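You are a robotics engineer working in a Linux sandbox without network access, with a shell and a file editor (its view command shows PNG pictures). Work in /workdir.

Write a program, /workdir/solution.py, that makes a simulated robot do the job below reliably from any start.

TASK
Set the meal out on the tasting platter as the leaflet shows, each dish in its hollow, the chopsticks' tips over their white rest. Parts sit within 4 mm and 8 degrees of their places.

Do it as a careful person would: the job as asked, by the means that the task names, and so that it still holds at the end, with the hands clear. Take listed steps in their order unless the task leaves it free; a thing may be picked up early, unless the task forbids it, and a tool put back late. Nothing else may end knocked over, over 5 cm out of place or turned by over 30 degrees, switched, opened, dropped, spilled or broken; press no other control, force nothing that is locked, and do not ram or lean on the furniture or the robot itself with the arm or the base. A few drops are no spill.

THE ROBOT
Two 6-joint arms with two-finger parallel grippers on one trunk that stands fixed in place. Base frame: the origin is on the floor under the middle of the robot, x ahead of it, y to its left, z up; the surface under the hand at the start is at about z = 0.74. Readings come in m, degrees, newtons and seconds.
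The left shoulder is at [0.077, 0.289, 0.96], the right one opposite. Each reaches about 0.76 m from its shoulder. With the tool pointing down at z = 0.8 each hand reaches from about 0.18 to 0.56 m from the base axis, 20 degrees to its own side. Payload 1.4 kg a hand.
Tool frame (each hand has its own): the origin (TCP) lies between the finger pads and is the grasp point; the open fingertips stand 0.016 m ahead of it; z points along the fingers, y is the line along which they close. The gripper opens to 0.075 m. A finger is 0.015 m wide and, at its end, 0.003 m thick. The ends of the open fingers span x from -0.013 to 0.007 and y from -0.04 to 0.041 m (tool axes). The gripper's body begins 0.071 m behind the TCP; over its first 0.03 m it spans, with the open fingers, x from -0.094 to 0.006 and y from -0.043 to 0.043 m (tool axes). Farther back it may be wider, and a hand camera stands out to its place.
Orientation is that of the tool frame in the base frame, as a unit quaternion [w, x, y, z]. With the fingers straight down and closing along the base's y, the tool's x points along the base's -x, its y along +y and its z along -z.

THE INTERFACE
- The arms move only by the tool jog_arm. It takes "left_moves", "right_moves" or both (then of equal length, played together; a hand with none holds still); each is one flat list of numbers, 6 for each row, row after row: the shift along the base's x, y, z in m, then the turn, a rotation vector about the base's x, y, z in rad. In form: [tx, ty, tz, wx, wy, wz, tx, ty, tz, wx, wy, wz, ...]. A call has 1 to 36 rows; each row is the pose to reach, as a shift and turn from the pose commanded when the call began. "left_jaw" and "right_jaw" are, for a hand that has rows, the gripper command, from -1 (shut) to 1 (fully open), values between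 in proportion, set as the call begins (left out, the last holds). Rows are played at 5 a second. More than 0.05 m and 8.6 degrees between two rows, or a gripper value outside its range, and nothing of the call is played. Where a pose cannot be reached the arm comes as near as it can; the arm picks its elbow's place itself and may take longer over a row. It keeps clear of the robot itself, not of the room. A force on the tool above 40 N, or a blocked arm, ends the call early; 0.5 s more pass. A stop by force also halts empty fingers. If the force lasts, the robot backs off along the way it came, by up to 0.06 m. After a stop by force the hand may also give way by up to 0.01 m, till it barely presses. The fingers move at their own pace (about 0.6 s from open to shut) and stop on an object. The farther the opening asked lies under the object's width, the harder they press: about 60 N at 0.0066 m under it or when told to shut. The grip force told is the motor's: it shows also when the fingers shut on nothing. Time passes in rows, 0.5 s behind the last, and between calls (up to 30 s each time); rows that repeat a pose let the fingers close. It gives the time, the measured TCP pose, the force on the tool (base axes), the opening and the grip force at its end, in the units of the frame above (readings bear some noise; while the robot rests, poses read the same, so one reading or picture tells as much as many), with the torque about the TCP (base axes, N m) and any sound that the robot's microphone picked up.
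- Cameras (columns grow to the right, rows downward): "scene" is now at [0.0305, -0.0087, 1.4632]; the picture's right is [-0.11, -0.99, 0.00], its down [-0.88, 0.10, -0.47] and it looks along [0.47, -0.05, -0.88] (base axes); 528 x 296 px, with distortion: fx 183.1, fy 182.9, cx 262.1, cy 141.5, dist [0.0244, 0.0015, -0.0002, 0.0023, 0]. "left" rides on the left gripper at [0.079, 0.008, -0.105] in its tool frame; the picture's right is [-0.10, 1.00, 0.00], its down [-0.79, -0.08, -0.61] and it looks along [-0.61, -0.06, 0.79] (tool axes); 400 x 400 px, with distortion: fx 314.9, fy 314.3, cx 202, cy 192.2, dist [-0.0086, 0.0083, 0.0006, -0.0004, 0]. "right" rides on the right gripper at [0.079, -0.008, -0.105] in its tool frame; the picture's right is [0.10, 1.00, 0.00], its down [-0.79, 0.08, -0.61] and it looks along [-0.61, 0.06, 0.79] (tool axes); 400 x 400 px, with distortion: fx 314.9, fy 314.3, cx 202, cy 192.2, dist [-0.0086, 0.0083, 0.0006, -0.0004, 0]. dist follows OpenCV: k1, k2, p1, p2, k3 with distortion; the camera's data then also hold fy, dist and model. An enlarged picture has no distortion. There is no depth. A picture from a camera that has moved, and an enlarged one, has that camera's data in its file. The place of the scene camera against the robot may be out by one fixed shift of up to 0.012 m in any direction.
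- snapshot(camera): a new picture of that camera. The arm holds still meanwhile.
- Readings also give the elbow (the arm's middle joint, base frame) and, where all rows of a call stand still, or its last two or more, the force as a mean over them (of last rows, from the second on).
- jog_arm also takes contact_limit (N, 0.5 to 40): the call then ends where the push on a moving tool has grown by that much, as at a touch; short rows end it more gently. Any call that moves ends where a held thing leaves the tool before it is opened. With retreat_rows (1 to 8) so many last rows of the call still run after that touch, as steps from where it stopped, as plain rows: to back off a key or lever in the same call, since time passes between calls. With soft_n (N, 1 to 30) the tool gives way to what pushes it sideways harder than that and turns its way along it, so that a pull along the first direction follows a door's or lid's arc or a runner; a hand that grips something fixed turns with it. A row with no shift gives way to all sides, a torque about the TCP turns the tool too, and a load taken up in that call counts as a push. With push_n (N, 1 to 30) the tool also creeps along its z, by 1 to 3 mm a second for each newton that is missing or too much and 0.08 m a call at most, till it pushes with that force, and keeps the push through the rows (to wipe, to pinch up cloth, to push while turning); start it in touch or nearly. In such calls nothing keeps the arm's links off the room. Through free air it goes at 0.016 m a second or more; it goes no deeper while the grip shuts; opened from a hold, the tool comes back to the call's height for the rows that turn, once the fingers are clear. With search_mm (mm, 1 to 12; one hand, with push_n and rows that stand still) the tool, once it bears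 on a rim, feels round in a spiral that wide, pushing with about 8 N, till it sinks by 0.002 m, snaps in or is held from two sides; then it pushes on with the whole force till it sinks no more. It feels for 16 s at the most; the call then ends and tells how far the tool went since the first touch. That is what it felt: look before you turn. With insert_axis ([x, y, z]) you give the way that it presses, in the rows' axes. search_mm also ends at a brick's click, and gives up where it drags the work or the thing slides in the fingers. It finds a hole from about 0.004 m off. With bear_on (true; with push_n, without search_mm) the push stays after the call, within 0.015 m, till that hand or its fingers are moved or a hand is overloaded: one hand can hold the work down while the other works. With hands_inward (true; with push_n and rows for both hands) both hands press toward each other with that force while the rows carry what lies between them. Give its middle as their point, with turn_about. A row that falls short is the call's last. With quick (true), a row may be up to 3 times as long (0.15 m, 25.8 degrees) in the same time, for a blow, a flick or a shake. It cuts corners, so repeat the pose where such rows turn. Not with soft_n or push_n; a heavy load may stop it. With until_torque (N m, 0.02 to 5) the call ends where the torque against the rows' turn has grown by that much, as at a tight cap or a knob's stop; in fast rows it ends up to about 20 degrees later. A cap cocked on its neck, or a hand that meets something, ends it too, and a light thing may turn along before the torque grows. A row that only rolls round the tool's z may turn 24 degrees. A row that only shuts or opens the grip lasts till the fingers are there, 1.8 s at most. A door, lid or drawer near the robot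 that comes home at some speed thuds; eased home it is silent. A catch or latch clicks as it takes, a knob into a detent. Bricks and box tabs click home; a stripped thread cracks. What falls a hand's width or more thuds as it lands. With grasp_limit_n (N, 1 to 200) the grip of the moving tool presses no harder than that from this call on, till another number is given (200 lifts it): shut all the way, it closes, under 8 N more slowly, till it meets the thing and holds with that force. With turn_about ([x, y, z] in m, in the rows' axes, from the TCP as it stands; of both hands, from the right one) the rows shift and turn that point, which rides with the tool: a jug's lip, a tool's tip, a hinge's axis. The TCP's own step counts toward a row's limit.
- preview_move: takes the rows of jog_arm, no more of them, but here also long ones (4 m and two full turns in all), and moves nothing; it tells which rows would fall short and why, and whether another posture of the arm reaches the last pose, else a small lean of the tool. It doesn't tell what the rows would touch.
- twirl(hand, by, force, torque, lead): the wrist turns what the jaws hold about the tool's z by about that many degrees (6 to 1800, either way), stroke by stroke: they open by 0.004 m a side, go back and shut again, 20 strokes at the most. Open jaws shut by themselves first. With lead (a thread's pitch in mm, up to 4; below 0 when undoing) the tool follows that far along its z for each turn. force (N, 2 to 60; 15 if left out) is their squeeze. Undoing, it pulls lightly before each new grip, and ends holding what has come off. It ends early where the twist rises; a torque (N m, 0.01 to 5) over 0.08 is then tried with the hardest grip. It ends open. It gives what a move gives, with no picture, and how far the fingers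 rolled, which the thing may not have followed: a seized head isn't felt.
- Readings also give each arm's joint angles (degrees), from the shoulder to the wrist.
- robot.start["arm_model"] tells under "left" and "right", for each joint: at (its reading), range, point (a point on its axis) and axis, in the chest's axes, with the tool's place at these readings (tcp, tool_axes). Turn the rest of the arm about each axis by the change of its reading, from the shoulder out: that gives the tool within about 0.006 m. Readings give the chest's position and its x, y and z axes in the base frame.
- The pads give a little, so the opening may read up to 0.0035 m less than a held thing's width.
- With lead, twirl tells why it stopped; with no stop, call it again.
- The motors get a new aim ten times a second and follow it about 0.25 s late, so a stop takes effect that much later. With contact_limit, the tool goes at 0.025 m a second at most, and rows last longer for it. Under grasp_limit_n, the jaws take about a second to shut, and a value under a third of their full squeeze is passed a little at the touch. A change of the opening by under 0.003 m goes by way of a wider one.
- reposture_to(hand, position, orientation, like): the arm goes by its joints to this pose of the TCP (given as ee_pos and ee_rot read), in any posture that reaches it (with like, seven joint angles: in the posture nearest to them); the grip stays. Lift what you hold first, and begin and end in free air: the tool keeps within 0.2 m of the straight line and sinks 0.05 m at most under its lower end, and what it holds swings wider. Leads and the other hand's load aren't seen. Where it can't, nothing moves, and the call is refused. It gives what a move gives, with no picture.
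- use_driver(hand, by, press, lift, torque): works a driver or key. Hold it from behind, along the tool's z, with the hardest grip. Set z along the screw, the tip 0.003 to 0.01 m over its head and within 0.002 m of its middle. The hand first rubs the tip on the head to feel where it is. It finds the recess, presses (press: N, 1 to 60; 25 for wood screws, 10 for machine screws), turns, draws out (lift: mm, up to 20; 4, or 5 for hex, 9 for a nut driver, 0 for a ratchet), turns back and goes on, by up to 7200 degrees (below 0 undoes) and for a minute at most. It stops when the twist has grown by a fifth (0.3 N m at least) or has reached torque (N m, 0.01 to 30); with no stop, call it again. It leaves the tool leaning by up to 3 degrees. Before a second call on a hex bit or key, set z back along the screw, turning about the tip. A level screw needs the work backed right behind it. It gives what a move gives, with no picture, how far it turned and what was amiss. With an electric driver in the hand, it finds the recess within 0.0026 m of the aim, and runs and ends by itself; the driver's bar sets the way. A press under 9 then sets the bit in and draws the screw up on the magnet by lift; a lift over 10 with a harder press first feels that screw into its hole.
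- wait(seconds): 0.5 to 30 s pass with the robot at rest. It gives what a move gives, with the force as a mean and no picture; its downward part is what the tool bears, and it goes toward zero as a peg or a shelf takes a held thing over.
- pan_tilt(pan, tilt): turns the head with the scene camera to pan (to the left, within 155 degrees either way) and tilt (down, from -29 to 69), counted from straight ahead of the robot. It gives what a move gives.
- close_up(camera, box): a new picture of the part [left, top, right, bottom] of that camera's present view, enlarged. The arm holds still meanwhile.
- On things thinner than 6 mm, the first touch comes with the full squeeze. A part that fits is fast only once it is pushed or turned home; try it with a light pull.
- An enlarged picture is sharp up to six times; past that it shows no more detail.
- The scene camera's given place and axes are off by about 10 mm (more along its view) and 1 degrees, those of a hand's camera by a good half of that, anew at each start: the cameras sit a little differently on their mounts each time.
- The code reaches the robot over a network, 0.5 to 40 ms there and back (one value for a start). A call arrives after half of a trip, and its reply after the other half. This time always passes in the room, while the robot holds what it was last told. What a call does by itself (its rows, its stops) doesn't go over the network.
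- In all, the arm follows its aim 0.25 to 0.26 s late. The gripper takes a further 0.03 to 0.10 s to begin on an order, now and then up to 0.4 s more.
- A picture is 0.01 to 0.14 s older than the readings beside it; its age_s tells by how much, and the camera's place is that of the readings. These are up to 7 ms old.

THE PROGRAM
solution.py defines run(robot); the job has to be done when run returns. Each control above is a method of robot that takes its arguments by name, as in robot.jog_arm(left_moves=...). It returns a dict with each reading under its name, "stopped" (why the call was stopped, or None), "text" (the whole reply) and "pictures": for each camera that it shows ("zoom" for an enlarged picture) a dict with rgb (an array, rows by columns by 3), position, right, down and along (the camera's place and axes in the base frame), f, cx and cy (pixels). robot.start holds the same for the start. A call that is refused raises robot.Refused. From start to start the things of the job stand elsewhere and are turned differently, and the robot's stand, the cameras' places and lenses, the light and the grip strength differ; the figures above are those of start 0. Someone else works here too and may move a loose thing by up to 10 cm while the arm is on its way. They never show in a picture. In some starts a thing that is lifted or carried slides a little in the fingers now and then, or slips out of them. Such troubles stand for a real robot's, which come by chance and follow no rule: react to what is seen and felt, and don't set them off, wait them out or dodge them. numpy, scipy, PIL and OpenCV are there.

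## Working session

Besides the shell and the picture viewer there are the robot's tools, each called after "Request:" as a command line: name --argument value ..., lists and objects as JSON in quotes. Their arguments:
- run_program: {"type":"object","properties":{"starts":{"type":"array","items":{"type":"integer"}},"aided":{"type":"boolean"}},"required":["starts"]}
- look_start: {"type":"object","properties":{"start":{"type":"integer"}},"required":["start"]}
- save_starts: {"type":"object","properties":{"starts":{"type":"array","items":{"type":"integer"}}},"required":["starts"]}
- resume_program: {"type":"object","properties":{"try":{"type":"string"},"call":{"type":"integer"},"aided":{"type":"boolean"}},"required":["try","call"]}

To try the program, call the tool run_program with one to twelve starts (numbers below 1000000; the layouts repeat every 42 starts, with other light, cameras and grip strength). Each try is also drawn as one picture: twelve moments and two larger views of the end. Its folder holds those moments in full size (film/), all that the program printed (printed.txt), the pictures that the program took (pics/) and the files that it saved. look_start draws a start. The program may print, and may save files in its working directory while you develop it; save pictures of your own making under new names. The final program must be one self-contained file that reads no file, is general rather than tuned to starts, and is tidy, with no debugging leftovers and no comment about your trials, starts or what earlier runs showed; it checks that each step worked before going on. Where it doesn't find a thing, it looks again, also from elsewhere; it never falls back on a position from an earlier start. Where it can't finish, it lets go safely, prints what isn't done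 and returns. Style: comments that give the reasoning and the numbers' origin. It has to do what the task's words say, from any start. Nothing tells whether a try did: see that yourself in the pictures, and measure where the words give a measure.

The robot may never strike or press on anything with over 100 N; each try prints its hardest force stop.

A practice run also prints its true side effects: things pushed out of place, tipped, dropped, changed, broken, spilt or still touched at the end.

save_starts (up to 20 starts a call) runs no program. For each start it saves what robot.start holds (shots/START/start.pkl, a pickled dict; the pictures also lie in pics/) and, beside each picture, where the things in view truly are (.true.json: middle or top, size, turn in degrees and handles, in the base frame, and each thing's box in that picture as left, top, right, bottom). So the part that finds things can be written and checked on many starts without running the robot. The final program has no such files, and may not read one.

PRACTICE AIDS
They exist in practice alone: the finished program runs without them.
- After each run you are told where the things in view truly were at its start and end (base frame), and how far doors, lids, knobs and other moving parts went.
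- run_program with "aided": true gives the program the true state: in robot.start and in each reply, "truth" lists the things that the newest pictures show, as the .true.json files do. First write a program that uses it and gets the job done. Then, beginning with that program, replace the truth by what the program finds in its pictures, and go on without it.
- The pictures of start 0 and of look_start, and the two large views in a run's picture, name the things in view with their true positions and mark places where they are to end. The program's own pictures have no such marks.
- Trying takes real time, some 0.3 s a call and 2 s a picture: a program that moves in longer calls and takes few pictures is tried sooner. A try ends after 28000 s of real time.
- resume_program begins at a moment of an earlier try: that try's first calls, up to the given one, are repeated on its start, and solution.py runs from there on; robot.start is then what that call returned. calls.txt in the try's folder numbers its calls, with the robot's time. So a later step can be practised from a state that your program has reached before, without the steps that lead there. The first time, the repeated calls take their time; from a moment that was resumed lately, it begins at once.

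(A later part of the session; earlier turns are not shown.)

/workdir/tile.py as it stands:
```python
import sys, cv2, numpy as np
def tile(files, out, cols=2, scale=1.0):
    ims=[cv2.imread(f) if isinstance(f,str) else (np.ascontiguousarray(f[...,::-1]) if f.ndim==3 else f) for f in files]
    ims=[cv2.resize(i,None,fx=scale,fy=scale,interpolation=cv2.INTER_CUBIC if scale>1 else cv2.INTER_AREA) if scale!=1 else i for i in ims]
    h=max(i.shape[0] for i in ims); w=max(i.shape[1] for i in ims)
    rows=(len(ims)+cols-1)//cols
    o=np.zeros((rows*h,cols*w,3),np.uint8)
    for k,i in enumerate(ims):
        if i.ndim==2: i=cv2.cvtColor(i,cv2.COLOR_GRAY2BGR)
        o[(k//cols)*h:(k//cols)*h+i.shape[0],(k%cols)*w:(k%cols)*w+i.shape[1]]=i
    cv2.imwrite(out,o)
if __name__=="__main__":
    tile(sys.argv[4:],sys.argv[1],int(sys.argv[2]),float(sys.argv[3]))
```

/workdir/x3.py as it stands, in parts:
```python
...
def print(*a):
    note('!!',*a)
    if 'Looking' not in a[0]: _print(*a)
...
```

View /workdir/my/t1.png

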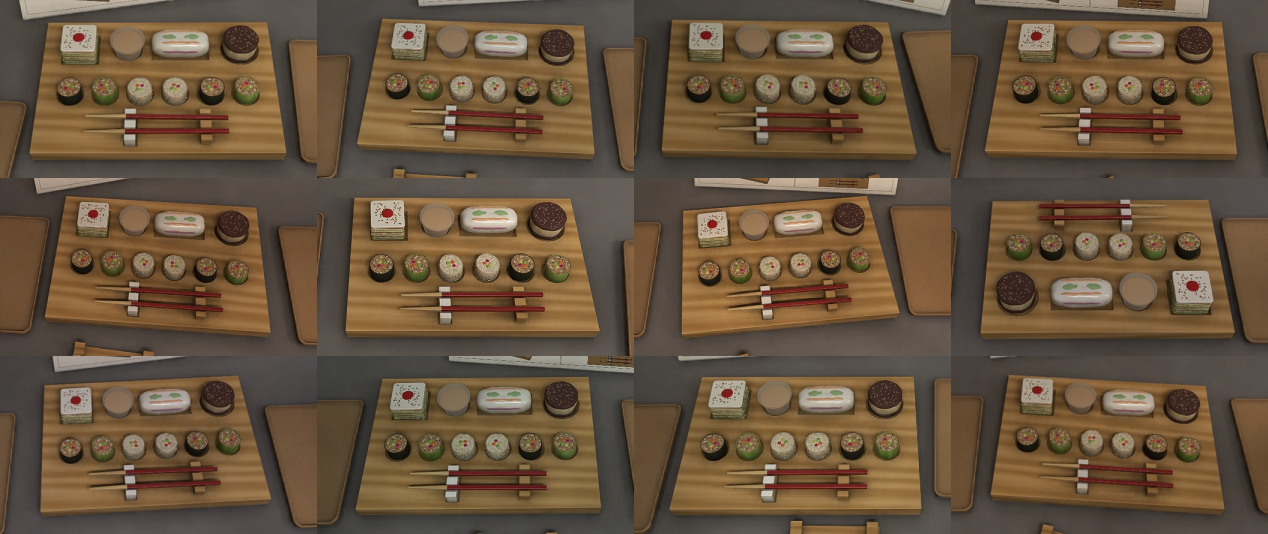

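Request:
run_program --starts '[181,183,185,187,189,190,192,194,196,198,199,209]'

```text
start 181: the program ran to its end; ended at 820 s after 528 calls; force stops 0; side effects: none; picture: runs/054_start181/film.png
truly, at the start (base frame, m): tasting platter middle [0.549, 0.021, 0.76], turned -88.0 degrees; nori sushi piece middle [0.605, 0.444, 0.752], turned -161.0 degrees; cucumber sushi piece middle [0.307, 0.409, 0.752], turned -63.0 degrees; sesame sushi piece middle [0.328, 0.228, 0.752], turned 88.0 degrees; sesame sushi piece middle [0.463, 0.442, 0.752], turned 79.0 degrees; nori sushi piece middle [0.415, 0.31, 0.756], turned -169.0 degrees; cucumber sushi piece middle [0.653, 0.303, 0.752], turned -15.0 degrees; lasagne square middle [0.435, -0.387, 0.762], turned -72.0 degrees; peanut sauce pot middle [0.708, -0.228, 0.756], turned 90.0 degrees; mint summer roll middle [0.511, -0.461, 0.76], turned -79.0 degrees; small cookie sandwich middle [0.462, -0.285, 0.761], turned 149.0 degrees; chopstick rest middle [0.388, -0.136, 0.751], turned -10.0 degrees; red chopstick middle [0.306, 0.086, 0.761], turned -95.0 degrees; red chopstick middle [0.33, 0.084, 0.761], turned -95.0 degrees; takeaway tray middle [0.476, -0.328, 0.745], turned -75.0 degrees; sushi tray middle [0.5, 0.31, 0.745], turned -90.0 degrees
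truly, at the end (base frame, m): tasting platter middle [0.549, 0.021, 0.76], turned -88.0 degrees; nori sushi piece middle [0.53, -0.06, 0.771], turned 142.0 degrees; cucumber sushi piece middle [0.524, 0.1, 0.771], turned -135.0 degrees; sesame sushi piece middle [0.527, -0.007, 0.771], turned 59.0 degrees; sesame sushi piece middle [0.527, 0.046, 0.771], turned 22.0 degrees; nori sushi piece middle [0.522, 0.155, 0.771], turned 118.0 degrees; cucumber sushi piece middle [0.532, -0.116, 0.771], turned -57.0 degrees; lasagne square middle [0.609, 0.147, 0.777], turned 91.0 degrees; peanut sauce pot middle [0.615, 0.072, 0.774], turned 123.0 degrees; mint summer roll middle [0.616, -0.015, 0.777], turned 91.0 degrees; small cookie sandwich middle [0.621, -0.11, 0.776], turned 167.0 degrees; chopstick rest middle [0.462, 0.057, 0.77], turned -88.0 degrees; red chopstick middle [0.475, 0.019, 0.78], turned -88.0 degrees; red chopstick middle [0.451, 0.018, 0.78], turned -88.0 degrees; sushi tray middle [0.5, 0.31, 0.745], turned -90.0 degrees
The meal is set out.

start 183: the program ran to its end; ended at 754 s after 485 calls; force stops 0; side effects: none; picture: runs/054_start183/film.png
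truly, at the start (base frame, m): tasting platter middle [0.46, -0.065, 0.76], turned 94.0 degrees; nori sushi piece middle [0.533, 0.252, 0.756], turned 151.0 degrees; cucumber sushi piece middle [0.644, 0.192, 0.752], turned 98.0 degrees; sesame sushi piece middle [0.609, 0.293, 0.752], turned 172.0 degrees; sesame sushi piece middle [0.286, 0.32, 0.752], turned -173.0 degrees; nori sushi piece middle [0.45, 0.296, 0.756], turned 98.0 degrees; cucumber sushi piece middle [0.474, 0.408, 0.752], turned 96.0 degrees; lasagne square middle [0.386, -0.361, 0.762], turned 133.0 degrees; peanut sauce pot middle [0.314, -0.478, 0.756], turned 60.0 degrees; mint summer roll middle [0.536, -0.391, 0.762], turned -100.0 degrees; small cookie sandwich middle [0.501, -0.546, 0.757], turned 82.0 degrees; chopstick rest middle [0.262, -0.303, 0.751], turned 120.0 degrees; red chopstick middle [0.256, -0.053, 0.761], turned -88.0 degrees; red chopstick middle [0.28, -0.052, 0.761], turned -88.0 degrees; chopstick holder middle [0.269, -0.068, 0.751], turned -88.0 degrees; sushi tray middle [0.45, 0.26, 0.745], turned -90.0 degrees
truly, at the end (base frame, m): tasting platter middle [0.46, -0.065, 0.76], turned 94.0 degrees; nori sushi piece middle [0.477, 0.017, 0.771], turned 35.0 degrees; cucumber sushi piece middle [0.488, -0.146, 0.771], turned 72.0 degrees; sesame sushi piece middle [0.481, -0.036, 0.771], turned 131.0 degrees; sesame sushi piece middle [0.484, -0.091, 0.771], turned 70.0 degrees; nori sushi piece middle [0.49, -0.199, 0.771], turned -34.0 degrees; cucumber sushi piece middle [0.475, 0.07, 0.771], turned 25.0 degrees; lasagne square middle [0.402, -0.194, 0.777], turned -177.0 degrees; peanut sauce pot middle [0.398, -0.118, 0.774], turned 82.0 degrees;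 mint summer roll middle [0.391, -0.033, 0.777], turned -86.0 degrees; small cookie sandwich middle [0.385, 0.063, 0.776], turned 161.0 degrees; chopstick rest middle [0.549, -0.1, 0.77], turned 93.0 degrees; red chopstick middle [0.559, -0.06, 0.78], turned 94.0 degrees; red chopstick middle [0.534, -0.063, 0.78], turned 94.0 degrees; sushi tray middle [0.45, 0.26, 0.745], turned -90.0 degrees; takeaway tray middle [0.45, -0.375, 0.745], turned -90.0 degrees
The meal is set out.

start 185: the program ran to its end; ended at 1108 s after 690 calls; force stops 0; side effects: none; picture: runs/054_start185/film.png
truly, at the start (base frame, m): tasting platter middle [0.5, -0.052, 0.76], turned -89.0 degrees; nori sushi piece middle [0.613, 0.344, 0.752], turned 58.0 degrees; cucumber sushi piece middle [0.289, 0.115, 0.752], turned 175.0 degrees; sesame sushi piece middle [0.288, 0.267, 0.752], turned -93.0 degrees; sesame sushi piece middle [0.589, 0.181, 0.752], turned 133.0 degrees; nori sushi piece middle [0.359, 0.384, 0.752], turned -122.0 degrees; cucumber sushi piece middle [0.46, 0.212, 0.756], turned -170.0 degrees; lasagne square middle [0.495, -0.421, 0.762], turned -6.0 degrees; peanut sauce pot middle [0.29, -0.53, 0.756], turned -49.0 degrees; small cookie sandwich middle [0.289, -0.341, 0.757], turned -101.0 degrees; chopstick rest middle [0.262, -0.187, 0.751], turned -4.0 degrees; red chopstick middle [0.284, -0.029, 0.761], turned -81.0 degrees; red chopstick middle [0.307, -0.025, 0.761], turned -81.0 degrees; chopstick holder middle [0.298, -0.042, 0.751], turned -81.0 degrees; sushi tray middle [0.45, 0.26, 0.745], turned -90.0 degrees; takeaway tray middle [0.45, -0.375, 0.745], turned -90.0 degrees
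truly, at the end (base frame, m): tasting platter middle [0.501, -0.052, 0.76], turned -89.0 degrees; nori sushi piece middle [0.479, -0.133, 0.771], turned 13.0 degrees; cucumber sushi piece middle [0.483, -0.189, 0.771], turned 90.0 degrees; sesame sushi piece middle [0.479, -0.081, 0.771], turned 167.0 degrees; sesame sushi piece middle [0.478, -0.025, 0.771], turned 89.0 degrees; nori sushi piece middle [0.474, 0.082, 0.771], turned -151.0 degrees; cucumber sushi piece middle [0.478, 0.028, 0.771], turned -138.0 degrees; lasagne square middle [0.565, 0.075, 0.777], turned 90.0 degrees; peanut sauce pot middle [0.567, -0.002, 0.774], turned 42.0 degrees; mint summer roll middle [0.567, -0.087, 0.777], turned 90.0 degrees; small cookie sandwich middle [0.568, -0.183, 0.776], turned -153.0 degrees; chopstick rest middle [0.413, -0.015, 0.77], turned -89.0 degrees; red chopstick middle [0.427, -0.054, 0.78], turned -89.0 degrees; red chopstick middle [0.403, -0.053, 0.78], turned -89.0 degrees; sushi tray middle [0.45, 0.26, 0.745], turned -90.0 degrees; takeaway tray middle [0.449, -0.377, 0.745], turned -90.0 degrees
Looking again: the lasagne cannot be put down as it is held
Looking again: the cookie is not where it was
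Looking again: the right arm was stopped: stopped in row 18 (right hand): the held thing left the tool; the commanded pose is now the measured one
The meal is set out.

start 187: the program ran to its end; ended at 838 s after 559 calls; force stops 0; side effects: none; picture: runs/054_start187/film.png
truly, at the start (base frame, m): tasting platter middle [0.44, 0.101, 0.76], turned -92.0 degrees; nori sushi piece middle [0.31, 0.563, 0.752], turned 176.0 degrees; sesame sushi piece middle [0.317, 0.352, 0.756], turned 51.0 degrees; sesame sushi piece middle [0.215, 0.316, 0.752], turned 35.0 degrees; nori sushi piece middle [0.425, 0.446, 0.756], turned 68.0 degrees; cucumber sushi piece middle [0.351, 0.446, 0.756], turned -59.0 degrees; lasagne square middle [0.254, -0.277, 0.762], turned -89.0 degrees; peanut sauce pot middle [0.386, -0.245, 0.76], turned -43.0 degrees; mint summer roll middle [0.54, -0.286, 0.758], turned -94.0 degrees; small cookie sandwich middle [0.295, -0.171, 0.761], turned 73.0 degrees; chopstick rest middle [0.233, -0.031, 0.751], turned 177.0 degrees; red chopstick middle [0.244, 0.12, 0.761], turned -95.0 degrees; red chopstick middle [0.268, 0.118, 0.761], turned -95.0 degrees; chopstick holder middle [0.255, 0.104, 0.751], turned -95.0 degrees; takeaway tray middle [0.311, -0.232, 0.745], turned -92.0 degrees; sushi tray middle [0.4, 0.41, 0.745], turned -90.0 degrees
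truly, at the end (base frame, m): tasting platter middle [0.44, 0.101, 0.76], turned -92.0 degrees; nori sushi piece middle [0.422, 0.236, 0.771], turned 114.0 degrees; cucumber sushi piece middle [0.414, -0.034, 0.771], turned 173.0 degrees; sesame sushi piece middle [0.417, 0.075, 0.771], turned -26.0 degrees; sesame sushi piece middle [0.419, 0.128, 0.771], turned 18.0 degrees; nori sushi piece middle [0.417, 0.02, 0.771], turned -11.0 degrees; cucumber sushi piece middle [0.421, 0.184, 0.771], turned -136.0 degrees; lasagne square middle [0.509, 0.223, 0.777], turned -2.0 degrees; peanut sauce pot middle [0.508, 0.148, 0.774], turned 3.0 degrees; mint summer roll middle [0.506, 0.063, 0.777], turned -92.0 degrees; small cookie sandwich middle [0.502, -0.035, 0.776], turned -127.0 degrees; chopstick rest middle [0.355, 0.144, 0.77], turned 88.0 degrees; red chopstick middle [0.343, 0.104, 0.78], turned -92.0 degrees; red chopstick middle [0.367, 0.101, 0.78], turned -92.0 degrees; sushi tray middle [0.4, 0.409, 0.745], turned -90.0 degrees; takeaway tray middle [0.311, -0.232, 0.745], turned -92.0 degrees
Looking again: the right arm was stopped: stopped in row 6 (right hand): the held thing left the tool; the commanded pose is now the measured one
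The meal is set out.

start 189: the program ran to its end; ended at 838 s after 546 calls; force stops 0; side effects: none; picture: runs/054_start189/film.png
truly, at the start (base frame, m): tasting platter middle [0.434, 0.115, 0.76], turned -96.0 degrees; nori sushi piece middle [0.492, 0.372, 0.756], turned -125.0 degrees; cucumber sushi piece middle [0.235, 0.389, 0.752], turned -29.0 degrees; sesame sushi piece middle [0.34, 0.459, 0.756], turned 96.0 degrees; sesame sushi piece middle [0.369, 0.533, 0.752], turned 10.0 degrees; nori sushi piece middle [0.392, 0.371, 0.756], turned 161.0 degrees; cucumber sushi piece middle [0.579, 0.354, 0.752], turned 24.0 degrees; lasagne square middle [0.214, -0.215, 0.758], turned -78.0 degrees; mint summer roll middle [0.374, -0.18, 0.762], turned 85.0 degrees; small cookie sandwich middle [0.418, -0.406, 0.757], turned -85.0 degrees; chopstick rest middle [0.241, -0.092, 0.751], turned 166.0 degrees; red chopstick middle [0.21, 0.12, 0.761], turned -101.0 degrees; red chopstick middle [0.233, 0.116, 0.761], turned -101.0 degrees; chopstick holder middle [0.219, 0.103, 0.751], turned -101.0 degrees; takeaway tray middle [0.4, -0.225, 0.745], turned -90.0 degrees; sushi tray middle [0.4, 0.41, 0.745], turned -90.0 degrees
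truly, at the end (base frame, m): tasting platter middle [0.434, 0.115, 0.76], turned -96.0 degrees; nori sushi piece middle [0.402, 0.038, 0.771], turned -160.0 degrees; cucumber sushi piece middle [0.42, 0.198, 0.771], turned -20.0 degrees; sesame sushi piece middle [0.408, 0.092, 0.771], turned -64.0 degrees; sesame sushi piece middle [0.416, 0.144, 0.771], turned -85.0 degrees; nori sushi piece middle [0.426, 0.252, 0.771], turned 109.0 degrees; cucumber sushi piece middle [0.397, -0.017, 0.771], turned -40.0 degrees; lasagne square middle [0.512, 0.233, 0.777], turned -97.0 degrees; peanut sauce pot middle [0.505, 0.157, 0.774], turned -91.0 degrees; mint summer roll middle [0.496, 0.073, 0.777], turned 84.0 degrees; small cookie sandwich middle [0.486, -0.026, 0.776], turned -142.0 degrees; chopstick rest middle [0.352, 0.164, 0.77], turned 84.0 degrees; red chopstick middle [0.336, 0.128, 0.78], turned -96.0 degrees; red chopstick middle [0.36, 0.124, 0.78], turned -96.0 degrees; sushi tray middle [0.4, 0.41, 0.745], turned -90.0 degrees; chopstick holder middle [0.216, 0.104, 0.751], turned -101.0 degrees
Looking again: the left arm was stopped: stopped in row 8 (left hand): the held thing left the tool; the commanded pose is now the measured one
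The meal is set out.

start 190: the program ran to its end; ended at 724 s after 484 calls; force stops 0; side effects: none; picture: runs/054_start190/film.png
truly, at the start (base frame, m): tasting platter middle [0.48, 0.001, 0.76], turned -95.0 degrees; nori sushi piece middle [0.667, 0.38, 0.752], turned -40.0 degrees; cucumber sushi piece middle [0.529, 0.28, 0.756], turned -13.0 degrees; sesame sushi piece middle [0.271, 0.309, 0.752], turned -53.0 degrees; sesame sushi piece middle [0.393, 0.344, 0.756], turned 103.0 degrees; nori sushi piece middle [0.465, 0.278, 0.756], turned -9.0 degrees; cucumber sushi piece middle [0.619, 0.315, 0.752], turned 179.0 degrees; lasagne square middle [0.306, -0.296, 0.762], turned -119.0 degrees; peanut sauce pot middle [0.579, -0.36, 0.756], turned 23.0 degrees; mint summer roll middle [0.423, -0.288, 0.762], turned -7.0 degrees; small cookie sandwich middle [0.389, -0.385, 0.761], turned -126.0 degrees; chopstick rest middle [0.302, -0.078, 0.751], turned 167.0 degrees; red chopstick middle [0.25, 0.089, 0.761], turned -94.0 degrees; red chopstick middle [0.274, 0.088, 0.761], turned -94.0 degrees; sushi tray middle [0.45, 0.31, 0.745], turned -90.0 degrees; chopstick holder middle [0.261, 0.073, 0.751], turned -94.0 degrees
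truly, at the end (base frame, m): tasting platter middle [0.48, 0.001, 0.76], turned -95.0 degrees; nori sushi piece middle [0.452, -0.079, 0.771], turned -90.0 degrees; cucumber sushi piece middle [0.464, 0.084, 0.771], turned -78.0 degrees; sesame sushi piece middle [0.456, -0.023, 0.771], turned -13.0 degrees; sesame sushi piece middle [0.461, 0.031, 0.771], turned -8.0 degrees; nori sushi piece middle [0.47, 0.138, 0.771], turned -29.0 degrees; cucumber sushi piece middle [0.448, -0.132, 0.771], turned 114.0 degrees; lasagne square middle [0.558, 0.119, 0.777], turned -95.0 degrees; peanut sauce pot middle [0.55, 0.045, 0.774], turned 64.0 degrees; mint summer roll middle [0.542, -0.041, 0.777], turned 85.0 degrees; small cookie sandwich middle [0.533, -0.138, 0.776], turned 125.0 degrees; chopstick rest middle [0.398, 0.049, 0.77], turned -95.0 degrees; red chopstick middle [0.383, 0.01, 0.78], turned -95.0 degrees; red chopstick middle [0.407, 0.008, 0.78], turned -95.0 degrees; sushi tray middle [0.45, 0.31, 0.745], turned -90.0 degrees; takeaway tray middle [0.371, -0.327, 0.745], turned -97.0 degrees
Looking again: the right arm was stopped: stopped in row 3 (right hand): the held thing left the tool; the commanded pose is now the measured one
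The meal is set out.

start 192: the program ran to its end; ended at 919 s after 603 calls; force stops 0; side effects: none; picture: runs/054_start192/film.png
truly, at the start (base frame, m): tasting platter middle [0.432, 0.018, 0.76], turned -94.0 degrees; nori sushi piece middle [0.275, 0.405, 0.752], turned 91.0 degrees; cucumber sushi piece middle [0.233, 0.266, 0.752], turned 39.0 degrees; sesame sushi piece middle [0.346, 0.363, 0.756], turned 29.0 degrees; sesame sushi piece middle [0.618, 0.29, 0.752], turned -123.0 degrees; cucumber sushi piece middle [0.394, 0.272, 0.756], turned -45.0 degrees; lasagne square middle [0.427, -0.488, 0.758], turned 85.0 degrees; peanut sauce pot middle [0.242, -0.239, 0.756], turned 153.0 degrees; mint summer roll middle [0.39, -0.299, 0.762], turned -8.0 degrees; chopstick rest middle [0.236, -0.113, 0.751], turned 13.0 degrees; red chopstick middle [0.223, 0.094, 0.761], turned -87.0 degrees; red chopstick middle [0.247, 0.095, 0.761], turned -87.0 degrees; chopstick holder middle [0.235, 0.08, 0.751], turned -87.0 degrees; sushi tray middle [0.4, 0.31, 0.745], turned -90.0 degrees; takeaway tray middle [0.4, -0.325, 0.745], turned -90.0 degrees
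truly, at the end (base frame, m): tasting platter middle [0.432, 0.018, 0.76], turned -94.0 degrees; nori sushi piece middle [0.418, 0.155, 0.771], turned 119.0 degrees; cucumber sushi piece middle [0.403, -0.115, 0.771], turned -26.0 degrees; sesame sushi piece middle [0.412, 0.046, 0.771], turned -110.0 degrees; sesame sushi piece middle [0.408, -0.008, 0.771], turned -172.0 degrees; nori sushi piece middle [0.405, -0.061, 0.771], turned 112.0 degrees; cucumber sushi piece middle [0.415, 0.1, 0.771], turned -48.0 degrees; lasagne square middle [0.506, 0.139, 0.777], turned 85.0 degrees; peanut sauce pot middle [0.5, 0.061, 0.774], turned -165.0 degrees; mint summer roll middle [0.495, -0.023, 0.777], turned 86.0 degrees; small cookie sandwich middle [0.49, -0.119, 0.776], turned 160.0 degrees; chopstick rest middle [0.349, 0.064, 0.77], turned -94.0 degrees; red chopstick middle [0.334, 0.023, 0.78], turned -94.0 degrees; red chopstick middle [0.359, 0.026, 0.78], turned -94.0 degrees; sushi tray middle [0.4, 0.31, 0.745], turned -90.0 degrees; takeaway tray middle [0.4, -0.325, 0.745], turned -90.0 degrees
The meal is set out.

start 194: the program ran to its end; ended at 804 s after 501 calls; force stops 0; side effects: none; picture: runs/054_start194/film.png
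truly, at the start (base frame, m): tasting platter middle [0.533, -0.053, 0.76], turned -94.0 degrees; nori sushi piece middle [0.344, 0.388, 0.752], turned 34.0 degrees; sesame sushi piece middle [0.607, 0.392, 0.752], turned 10.0 degrees; sesame sushi piece middle [0.354, 0.184, 0.752], turned -16.0 degrees; nori sushi piece middle [0.314, 0.271, 0.752], turned -52.0 degrees; cucumber sushi piece middle [0.481, 0.206, 0.756], turned -14.0 degrees; lasagne square middle [0.517, -0.419, 0.762], turned 39.0 degrees; peanut sauce pot middle [0.596, -0.528, 0.756], turned 141.0 degrees; small cookie sandwich middle [0.435, -0.33, 0.761], turned -90.0 degrees; chopstick rest middle [0.315, -0.346, 0.751], turned 92.0 degrees; red chopstick middle [0.314, 0.043, 0.761], turned -106.0 degrees; red chopstick middle [0.338, 0.037, 0.761], turned -106.0 degrees; chopstick holder middle [0.322, 0.026, 0.751], turned -106.0 degrees; sushi tray middle [0.5, 0.26, 0.745], turned -90.0 degrees; takeaway tray middle [0.5, -0.375, 0.745], turned -90.0 degrees
truly, at the end (base frame, m): tasting platter middle [0.533, -0.053, 0.76], turned -94.0 degrees; nori sushi piece middle [0.521, 0.085, 0.771], turned -105.0 degrees; cucumber sushi piece middle [0.518, 0.03, 0.771], turned 115.0 degrees; sesame sushi piece middle [0.514, -0.024, 0.771], turned -39.0 degrees; sesame sushi piece middle [0.51, -0.078, 0.771], turned -6.0 degrees; nori sushi piece middle [0.507, -0.132, 0.771], turned -86.0 degrees; cucumber sushi piece middle [0.502, -0.185, 0.771], turned 45.0 degrees; lasagne square middle [0.61, 0.066, 0.777], turned 85.0 degrees; peanut sauce pot middle [0.603, -0.009, 0.774], turned -179.0 degrees; mint summer roll middle [0.597, -0.094, 0.777], turned -94.0 degrees; small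 cookie sandwich middle [0.589, -0.191, 0.776], turned -94.0 degrees; chopstick rest middle [0.451, -0.007, 0.77], turned 86.0 degrees; red chopstick middle [0.46, -0.046, 0.78], turned -94.0 degrees; red chopstick middle [0.436, -0.044, 0.78], turned -95.0 degrees; sushi tray middle [0.5, 0.26, 0.745], turned -90.0 degrees
Looking again: the cucumber sushi is not where it was
The meal is set out.

start 196: the program ran to its end; ended at 921 s after 571 calls; force stops 0; side effects: none; picture: runs/054_start196/film.png
truly, at the start (base frame, m): tasting platter middle [0.53, -0.096, 0.76], turned -84.0 degrees; nori sushi piece middle [0.33, 0.232, 0.752], turned 172.0 degrees; sesame sushi piece middle [0.741, 0.154, 0.752], turned -141.0 degrees; sesame sushi piece middle [0.475, 0.38, 0.752], turned 12.0 degrees; nori sushi piece middle [0.469, 0.196, 0.756], turned 123.0 degrees; cucumber sushi piece middle [0.407, 0.366, 0.752], turned 52.0 degrees; lasagne square middle [0.491, -0.46, 0.762], turned -151.0 degrees; peanut sauce pot middle [0.667, -0.526, 0.756], turned 149.0 degrees; small cookie sandwich middle [0.427, -0.378, 0.761], turned -102.0 degrees; chopstick rest middle [0.299, -0.187, 0.751], turned 169.0 degrees; red chopstick middle [0.301, 0.017, 0.761], turned -86.0 degrees; red chopstick middle [0.325, 0.019, 0.761], turned -86.0 degrees; chopstick holder middle [0.314, 0.003, 0.751], turned -86.0 degrees; sushi tray middle [0.5, 0.21, 0.745], turned -90.0 degrees; takeaway tray middle [0.482, -0.436, 0.745], turned -102.0 degrees
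truly, at the end (base frame, m): tasting platter middle [0.53, -0.096, 0.76], turned -84.0 degrees; nori sushi piece middle [0.518, -0.179, 0.771], turned 134.0 degrees; cucumber sushi piece middle [0.522, -0.233, 0.771], turned -158.0 degrees; sesame sushi piece middle [0.511, -0.126, 0.771], turned 151.0 degrees; sesame sushi piece middle [0.507, -0.072, 0.771], turned -41.0 degrees; nori sushi piece middle [0.493, 0.037, 0.771], turned -140.0 degrees; cucumber sushi piece middle [0.501, -0.018, 0.771], turned -4.0 degrees; lasagne square middle [0.582, 0.035, 0.777], turned -85.0 degrees; peanut sauce pot middle [0.592, -0.04, 0.774], turned -175.0 degrees; mint summer roll middle [0.598, -0.124, 0.777], turned 96.0 degrees; small cookie sandwich middle [0.611, -0.22, 0.776], turned -79.0 degrees; chopstick rest middle [0.44, -0.066, 0.77], turned 96.0 degrees; red chopstick middle [0.432, -0.106, 0.78], turned -84.0 degrees; red chopstick middle [0.456, -0.105, 0.78], turned -84.0 degrees; takeaway tray middle [0.482, -0.436, 0.745], turned -102.0 degrees
Looking again: the right arm was stopped: stopped in row 6 (right hand): the held thing left the tool; the commanded pose is now the measured one
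The meal is set out.

start 198: the program ran to its end; ended at 740 s after 498 calls; force stops 0; side effects: none; picture: runs/054_start198/film.png
truly, at the start (base frame, m): tasting platter middle [0.454, -0.122, 0.76], turned -86.0 degrees; nori sushi piece middle [0.487, 0.162, 0.756], turned 64.0 degrees; cucumber sushi piece middle [0.574, 0.169, 0.752], turned 123.0 degrees; sesame sushi piece middle [0.323, 0.237, 0.756], turned 89.0 degrees; sesame sushi piece middle [0.281, 0.129, 0.752], turned -66.0 degrees; nori sushi piece middle [0.606, 0.316, 0.752], turned -87.0 degrees; cucumber sushi piece middle [0.469, 0.35, 0.752], turned -85.0 degrees; lasagne square middle [0.395, -0.472, 0.762], turned -87.0 degrees; peanut sauce pot middle [0.519, -0.446, 0.76], turned 90.0 degrees; mint summer roll middle [0.439, -0.577, 0.758], turned 7.0 degrees; small cookie sandwich middle [0.438, -0.377, 0.761], turned 50.0 degrees; chopstick rest middle [0.28, -0.385, 0.751], turned -81.0 degrees; red chopstick middle [0.244, -0.023, 0.761], turned -84.0 degrees; red chopstick middle [0.267, -0.02, 0.761], turned -84.0 degrees; sushi tray middle [0.413, 0.205, 0.745], turned -88.0 degrees; chopstick holder middle [0.257, -0.036, 0.751], turned -84.0 degrees
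truly, at the end (base frame, m): tasting platter middle [0.454, -0.122, 0.76], turned -86.0 degrees; nori sushi piece middle [0.423, 0.011, 0.771], turned 83.0 degrees; cucumber sushi piece middle [0.443, -0.257, 0.771], turned 8.0 degrees; sesame sushi piece middle [0.431, -0.097, 0.771], turned 48.0 degrees; sesame sushi piece middle [0.434, -0.15, 0.771], turned -47.0 degrees; nori sushi piece middle [0.439, -0.205, 0.771], turned -128.0 degrees; cucumber sushi piece middle [0.427, -0.042, 0.771], turned -125.0 degrees; lasagne square middle [0.511, 0.007, 0.777], turned 4.0 degrees; peanut sauce pot middle [0.518, -0.068, 0.774], turned 138.0 degrees; mint summer roll middle [0.524, -0.153, 0.777], turned 95.0 degrees; small cookie sandwich middle [0.528, -0.249, 0.776], turned 130.0 degrees; chopstick rest middle [0.365, -0.088, 0.77], turned -86.0 degrees; red chopstick middle [0.356, -0.127, 0.78], turned -86.0 degrees; red chopstick middle [0.381, -0.126, 0.78], turned -86.0 degrees; sushi tray middle [0.414, 0.205, 0.745], turned -88.0 degrees; takeaway tray middle [0.45, -0.425, 0.745], turned -90.0 degrees
Looking again: the nori sushi is not where it was
The meal is set out.

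start 199: the program ran to its end; ended at 901 s after 579 calls; force stops 0; side effects: none; picture: runs/054_start199/film.png
truly, at the start (base frame, m): tasting platter middle [0.519, -0.087, 0.76], turned -85.0 degrees; nori sushi piece middle [0.745, 0.172, 0.752], turned 177.0 degrees; cucumber sushi piece middle [0.295, 0.236, 0.752], turned 94.0 degrees; sesame sushi piece middle [0.469, 0.229, 0.756], turned -175.0 degrees; sesame sushi piece middle [0.366, 0.202, 0.752], turned 32.0 degrees; nori sushi piece middle [0.679, 0.265, 0.752], turned -59.0 degrees; cucumber sushi piece middle [0.411, 0.344, 0.752], turned -162.0 degrees; lasagne square middle [0.542, -0.458, 0.762], turned -147.0 degrees; peanut sauce pot middle [0.313, -0.528, 0.756], turned 7.0 degrees; mint summer roll middle [0.705, -0.363, 0.758], turned -175.0 degrees; small cookie sandwich middle [0.532, -0.588, 0.757], turned 48.0 degrees; chopstick rest middle [0.328, -0.398, 0.751], turned 133.0 degrees; red chopstick middle [0.312, -0.052, 0.761], turned -90.0 degrees; red chopstick middle [0.336, -0.052, 0.761], turned -90.0 degrees; takeaway tray middle [0.5, -0.425, 0.745], turned -90.0 degrees; sushi tray middle [0.5, 0.21, 0.745], turned -90.0 degrees
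truly, at the end (base frame, m): tasting platter middle [0.519, -0.087, 0.76], turned -85.0 degrees; nori sushi piece middle [0.504, -0.171, 0.771], turned 122.0 degrees; cucumber sushi piece middle [0.509, -0.223, 0.771], turned -111.0 degrees; sesame sushi piece middle [0.494, -0.062, 0.771], turned 145.0 degrees; sesame sushi piece middle [0.501, -0.116, 0.771], turned -23.0 degrees; nori sushi piece middle [0.486, 0.045, 0.771], turned -63.0 degrees; cucumber sushi piece middle [0.49, -0.009, 0.771], turned 157.0 degrees; lasagne square middle [0.573, 0.043, 0.777], turned -85.0 degrees; peanut sauce pot middle [0.58, -0.032, 0.774], turned 88.0 degrees; mint summer roll middle [0.587, -0.115, 0.777], turned -85.0 degrees; small cookie sandwich middle [0.596, -0.213, 0.776], turned 84.0 degrees; chopstick rest middle [0.429, -0.055, 0.77], turned -86.0 degrees; red chopstick middle [0.445, -0.093, 0.78], turned -85.0 degrees; red chopstick middle [0.421, -0.094, 0.78], turned -85.0 degrees; takeaway tray middle [0.5, -0.425, 0.745], turned -90.0 degrees
Looking again: the left arm was stopped: stopped in row 3 (left hand): the held thing left the tool; the commanded pose is now the measured one
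Looking again: the cucumber sushi is not where it was
The meal is set out.

start 209: the program ran to its end; ended at 811 s after 530 calls; force stops 0; side effects: none; picture: runs/054_start209/film.png
truly, at the start (base frame, m): tasting platter middle [0.415, 0.048, 0.76], turned -89.0 degrees; nori sushi piece middle [0.466, 0.306, 0.756], turned 122.0 degrees; cucumber sushi piece middle [0.22, 0.345, 0.752], turned -31.0 degrees; sesame sushi piece middle [0.687, 0.386, 0.752], turned -38.0 degrees; sesame sushi piece middle [0.462, 0.404, 0.756], turned 132.0 degrees; nori sushi piece middle [0.563, 0.371, 0.752], turned -157.0 degrees; cucumber sushi piece middle [0.226, 0.495, 0.752], turned -50.0 degrees; lasagne square middle [0.46, -0.306, 0.762], turned -36.0 degrees; peanut sauce pot middle [0.248, -0.396, 0.756], turned -61.0 degrees; mint summer roll middle [0.594, -0.238, 0.758], turned -123.0 degrees; small cookie sandwich middle [0.349, -0.305, 0.761], turned -29.0 degrees; chopstick rest middle [0.221, -0.218, 0.751], turned 171.0 degrees; red chopstick middle [0.227, 0.076, 0.761], turned -93.0 degrees; red chopstick middle [0.251, 0.075, 0.761], turned -93.0 degrees; takeaway tray middle [0.4, -0.275, 0.745], turned -90.0 degrees; sushi tray middle [0.4, 0.36, 0.745], turned -90.0 degrees
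truly, at the end (base frame, m): tasting platter middle [0.415, 0.048, 0.76], turned -89.0 degrees; nori sushi piece middle [0.389, 0.184, 0.771], turned -177.0 degrees; cucumber sushi piece middle [0.395, -0.086, 0.771], turned 76.0 degrees; sesame sushi piece middle [0.394, 0.022, 0.771], turned -96.0 degrees; sesame sushi piece middle [0.393, 0.075, 0.771], turned 43.0 degrees; nori sushi piece middle [0.395, -0.033, 0.771], turned 144.0 degrees; cucumber sushi piece middle [0.392, 0.13, 0.771], turned 176.0 degrees; lasagne square middle [0.479, 0.174, 0.777], turned 91.0 degrees; peanut sauce pot middle [0.481, 0.097, 0.774], turned -61.0 degrees; mint summer roll middle [0.482, 0.014, 0.777], turned -89.0 degrees; small cookie sandwich middle [0.481, -0.084, 0.776], turned 3.0 degrees; chopstick rest middle [0.329, 0.088, 0.77], turned -89.0 degrees; red chopstick middle [0.318, 0.049, 0.78], turned -89.0 degrees; red chopstick middle [0.341, 0.049, 0.78], turned -89.0 degrees; sushi tray middle [0.4, 0.36, 0.745], turned -90.0 degrees; takeaway tray middle [0.4, -0.275, 0.745], turned -90.0 degrees
Looking again: the sauce pot cannot be put down as it is held
The meal is set out.
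```

```bash
cd /workdir && python3 us.py <<'E'
181,549 21 -88,n 530 -60,c 524 100,s 527 -7,s 527 46,n 522 155,c 532 -116,L 609 147 91,P 615 72,R 616 -15 91,K 621 -110,W 462 57 -88,S 475 19 -88,S 451 18 -88
183,460 -65 94,n 477 17,c 488 -146,s 481 -36,s 484 -91,n 490 -199,c 475 70,L 402 -194 -177,P 398 -118,R 391 -33 -86,K 385 63,W 549 -100 93,S 559 -60 94,S 534 -63 94
185,501 -52 -89,n 479 -133,c 483 -189,s 479 -81,s 478 -25,n 474 82,c 478 28,L 565 75 90,P 567 -2,R 567 -87 90,K 568 -183,W 413 -15 -89,S 427 -54 -89,S 403 -53 -89
187,440 101 -92,n 422 236,c 414 -34,s 417 75,s 419 128,n 417 20,c 421 184,L 509 223 -2,P 508 148,R 506 63 -92,K 502 -35,W 355 144 88,S 343 104 -92,S 367 101 -92
189,434 115 -96,n 402 38,c 420 198,s 408 92,s 416 144,n 426 252,c 397 -17,L 512 233 -97,P 505 157,R 496 73 84,K 486 -26,W 352 164 84,S 336 128 -96,S 360 124 -96
190,480 1 -95,n 452 -79,c 464 84,s 456 -23,s 461 31,n 470 138,c 448 -132,L 558 119 -95,P 550 45,R 542 -41 85,K 533 -138,W 398 49 -95,S 383 10 -95,S 407 8 -95
192,432 18 -94,n 418 155,c 403 -115,s 412 46,s 408 -8,n 405 -61,c 415 100,L 506 139 85,P 500 61,R 495 -23 86,K 490 -119,W 349 64 -94,S 334 23 -94,S 359 26 -94
194,533 -53 -94,n 521 85,c 518 30,s 514 -24,s 510 -78,n 507 -132,c 502 -185,L 610 66 85,P 603 -9,R 597 -94 -94,K 589 -191,W 451 -7 86,S 460 -46 -94,S 436 -44 -95
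196,530 -96 -84,n 518 -179,c 522 -233,s 511 -126,s 507 -72,n 493 37,c 501 -18,L 582 35 -85,P 592 -40,R 598 -124 96,K 611 -220,W 440 -66 96,S 432 -106 -84,S 456 -105 -84
198,454 -122 -86,n 423 11,c 443 -257,s 431 -97,s 434 -150,n 439 -205,c 427 -42,L 511 7 4,P 518 -68,R 524 -153 95,K 528 -249,W 365 -88 -86,S 356 -127 -86,S 381 -126 -86
199,519 -87 -85,n 504 -171,c 509 -223,s 494 -62,s 501 -116,n 486 45,c 490 -9,L 573 43 -85,P 580 -32,R 587 -115 -85,K 596 -213,W 429 -55 -86,S 445 -93 -85,S 421 -94 -85
209,415 48 -89,n 389 184,c 395 -86,s 394 22,s 393 75,n 395 -33,c 392 130,L 479 174 91,P 481 97,R 482 14 -89,K 481 -84,W 329 88 -89,S 318 49 -89,S 341 49 -89
E
python3 tile.py my/t1.png 4 0.6 $(for d in runs/054*; do ls $d/pics/*zoom*.png | tail -7 | head -1; done); cmp solution.py my/final_v5.py && echo same; cat us.py
```

```text
181 OK   summe 2.4 sauce 2.0 cucum 1.9 turn 1 tilt 0
183 OK   chops 2.6 cucum 2.3 chops 1.9 turn 1 tilt 0
185 OK   nori  2.3 nori  2.2 cucum 2.2 turn 1 tilt 0
187 OK   chops 2.1 cucum 1.8 cooki 1.5 turn 0 tilt 0
189 OK   chops 2.7 sesam 2.1 cooki 2.1 turn 1 tilt 0
190 OK   sauce 2.2 nori  1.7 cucum 1.7 turn 0 tilt 0
192 OK   chops 3.4 nori  1.7 chops 1.3 turn 1 tilt 0
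194 OK   nori  2.4 nori  1.9 lasag 1.7 turn 1 tilt 0
196 OK   sauce 2.1 nori  1.9 summe 1.7 turn 1 tilt 0
198 OK   sauce 2.3 chops 1.9 summe 1.7 turn 1 tilt 0
199 OK   summe 2.3 chops 1.9 nori  1.8 turn 1 tilt 0
209 OK   nori  3.4 chops 2.1 chops 1.8 turn 0 tilt 0
same
"""score of unaided runs from pasted end positions: start | platter x y yaw | thing x y z [yaw] ... (mm)"""
from sc import *
K={'n':SUSHI['nori'],'c':SUSHI['cucumber'],'s':SUSHI['sesame'],'L':LASAGNE,'P':POT,'R':ROLL,'K':COOKIE,'W':REST,'S':STICK}
Z={'n':771,'c':771,'s':771,'L':777,'P':774,'R':777,'K':776,'W':770,'S':780}
for line in sys.stdin:
    if not line.strip(): continue
    st,pl,*th=[p.split() for p in line.split(',')]; pl=np.array(pl,float)*(1e-3,1e-3,1)
    print(st[0],brief(score(pl,[(K[t[0]],float(t[1])/1e3,float(t[2])/1e3,Z[t[0]]/1e3,float(t[3]) if len(t)>3 else 0,0) for t in th])))
```

View /workdir/my/t1.png

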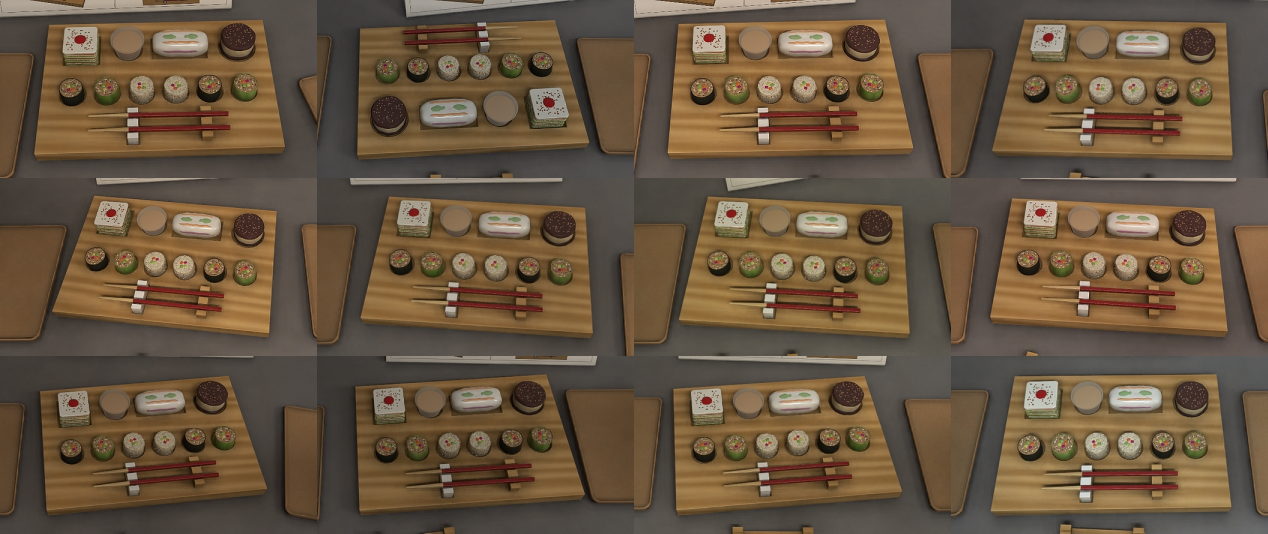

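```bash
cd /workdir && cat sc.py; ls runs | tail -30; ls runs/054*181* ; wc solution.py
```

```text
"""summary of aided runs: python3 sc.py 018"""
from lib import *
import re
def score(pl,things):
    """pl=(x,y,yaw); things=[(kind,x,y,z,yaw,tilt)]"""
    P=upright(pl[0],pl[1],TABLE,pl[2]*DEG); best=None
    for dy in np.arange(-.5,.51,.1):
        Q=P@turn('z',dy*DEG); out=[]
        for k,place in PLACES:
            g=(Q@place@k.middle)[:3]; c=[t for t in things if t[0] is k]
            if not c: out.append((k.name,99,0,0)); continue
            t=min(c,key=lambda t:np.linalg.norm(t[1:4]-g)); a=0 if k.round else abs(wrap(t[4]*DEG-yaw_of(Q),2*np.pi/len(k.turns)))/DEG
            out.append((k.name,np.linalg.norm(t[1:4]-g)*1e3,a,0 if k is STICK and t[5]>30 else t[5]))
        e=sum(min(o[1],4)**2 for o in out)
        if best is None or e<best[0]: best=e,out
    return best[1]
def brief(out):
    w=sorted(out,key=lambda o:-o[1]); ok=all(o[1]<=4 and o[2]<=8 and o[3]<=8 for o in out)
    return ('OK  ' if ok else 'FAIL')+' '+' '.join('%s %.1f'%(o[0][:5],o[1]) for o in w[:3])+' turn %.0f tilt %.0f'%(max(o[2] for o in out),max(o[3] for o in out))
if __name__=='__main__':
  for d in sorted(glob.glob(f'runs/{sys.argv[1]}*'),key=lambda d:int(d.split('start')[1])):
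    L=open(d+'/log.txt').read(); D=pickle.load(open(d+'/data.pkl','rb')); T=[x for x in D if x['tag']=='pano'][-1]['truth']; s=''
    if T:
        pl=[t for t in T if t['name']=='tasting platter'][0]
        s=brief(score((*pl['centre'][:2],pl['yaw']),[(kind_of(t),*t['centre'],t['yaw'],t['tilt']) for t in T if kind_of(t)]))
    print(d[5:],s,'| moves',L.count(' --- '),'relay',L.count('RELAY'),'round',L.count(' round'),'astray',L.count('astray'))
    for l in L.split('\n'):
        m=re.search(r'seen \[(.*?)\].*true \[(.*?)\] tilt (\d+)',l)
        if m:
            a,b=(np.array(x.split(),float) for x in m.groups()[:2])
            if np.linalg.norm(b)<15 and (np.linalg.norm(b)>2.8 or np.linalg.norm(a-b)>2.2 or int(m[3])>3): print('     ',name,l[:90])
        if ' --- ' in l: name=l.split()[2]
        if '!!' in l and 'set out' not in l or 'MISSING' in l or 'Traceback' in l or 'Error' in l or l.startswith('CALL'): print('     ',l[:130])
052_start164
052_start165
052_start166
052_start167
052_start168
052_start169
053_start170
053_start171
053_start172
053_start173
053_start174
053_start175
053_start176
053_start177
053_start178
053_start179
053_start180
053_start202
054_start181
054_start183
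054_start185
054_start187
054_start189
054_start190
054_start192
054_start194
054_start196
054_start198
054_start199
054_start209
calls.txt
film
film.png
pics
printed.txt
solution.py
  2204  14799 116272 solution.py
```

```bash
cd /workdir && for d in runs/053_* runs/054_*; do cmp -s $d/solution.py solution.py && s=same || s=DIFF; echo "== $d $s"; cut -c1-150 $d/printed.txt; done; grep -nE "open\(|pickle|imwrite|imread|truth|\.save\(" solution.py; python3 -c "import solution; print(callable(solution.run))"
```

```text
== runs/053_start170 same
Looking again: the cookie is not where it was
Looking again: the fingers do not get down beside the nori sushi
The meal is set out.
== runs/053_start171 same
Looking again: the right arm was stopped: stopped in row 14 (right hand): the held thing left the tool; the commanded pose is now the measured one
The meal is set out.
== runs/053_start172 same
The meal is set out.
== runs/053_start173 same
Looking again: the sesame sushi is not where it was
The meal is set out.
== runs/053_start174 same
The meal is set out.
== runs/053_start175 same
The meal is set out.
== runs/053_start176 same
The meal is set out.
== runs/053_start177 same
Looking again: the white rest cannot be put down as it is held
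Looking again: the white rest is not where it was
The meal is set out.
== runs/053_start178 same
Looking again: the nori sushi cannot be put down as it is held
Looking again: the left arm was stopped: stopped in row 6 (left hand): the held thing left the tool; the commanded pose is now the measured one
Looking again: the sesame sushi cannot be put down as it is held
The meal is set out.
== runs/053_start179 same
Looking again: the nori sushi is not where it was
The meal is set out.
== runs/053_start180 same
The meal is set out.
== runs/053_start202 same
Looking again: the right arm was stopped: stopped in row 6 (right hand): the held thing left the tool; the commanded pose is now the measured one
The meal is set out.
== runs/054_start181 same
The meal is set out.
== runs/054_start183 same
The meal is set out.
== runs/054_start185 same
Looking again: the lasagne cannot be put down as it is held
Looking again: the cookie is not where it was
Looking again: the right arm was stopped: stopped in row 18 (right hand): the held thing left the tool; the commanded pose is now the measured one
The meal is set out.
== runs/054_start187 same
Looking again: the right arm was stopped: stopped in row 6 (right hand): the held thing left the tool; the commanded pose is now the measured one
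The meal is set out.
== runs/054_start189 same
Looking again: the left arm was stopped: stopped in row 8 (left hand): the held thing left the tool; the commanded pose is now the measured one
The meal is set out.
== runs/054_start190 same
Looking again: the right arm was stopped: stopped in row 3 (right hand): the held thing left the tool; the commanded pose is now the measured one
The meal is set out.
== runs/054_start192 same
The meal is set out.
== runs/054_start194 same
Looking again: the cucumber sushi is not where it was
The meal is set out.
== runs/054_start196 same
Looking again: the right arm was stopped: stopped in row 6 (right hand): the held thing left the tool; the commanded pose is now the measured one
The meal is set out.
== runs/054_start198 same
Looking again: the nori sushi is not where it was
The meal is set out.
== runs/054_start199 same
Looking again: the left arm was stopped: stopped in row 3 (left hand): the held thing left the tool; the commanded pose is now the measured one
Looking again: the cucumber sushi is not where it was
The meal is set out.
== runs/054_start209 same
Looking again: the sauce pot cannot be put down as it is held
The meal is set out.
True
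```

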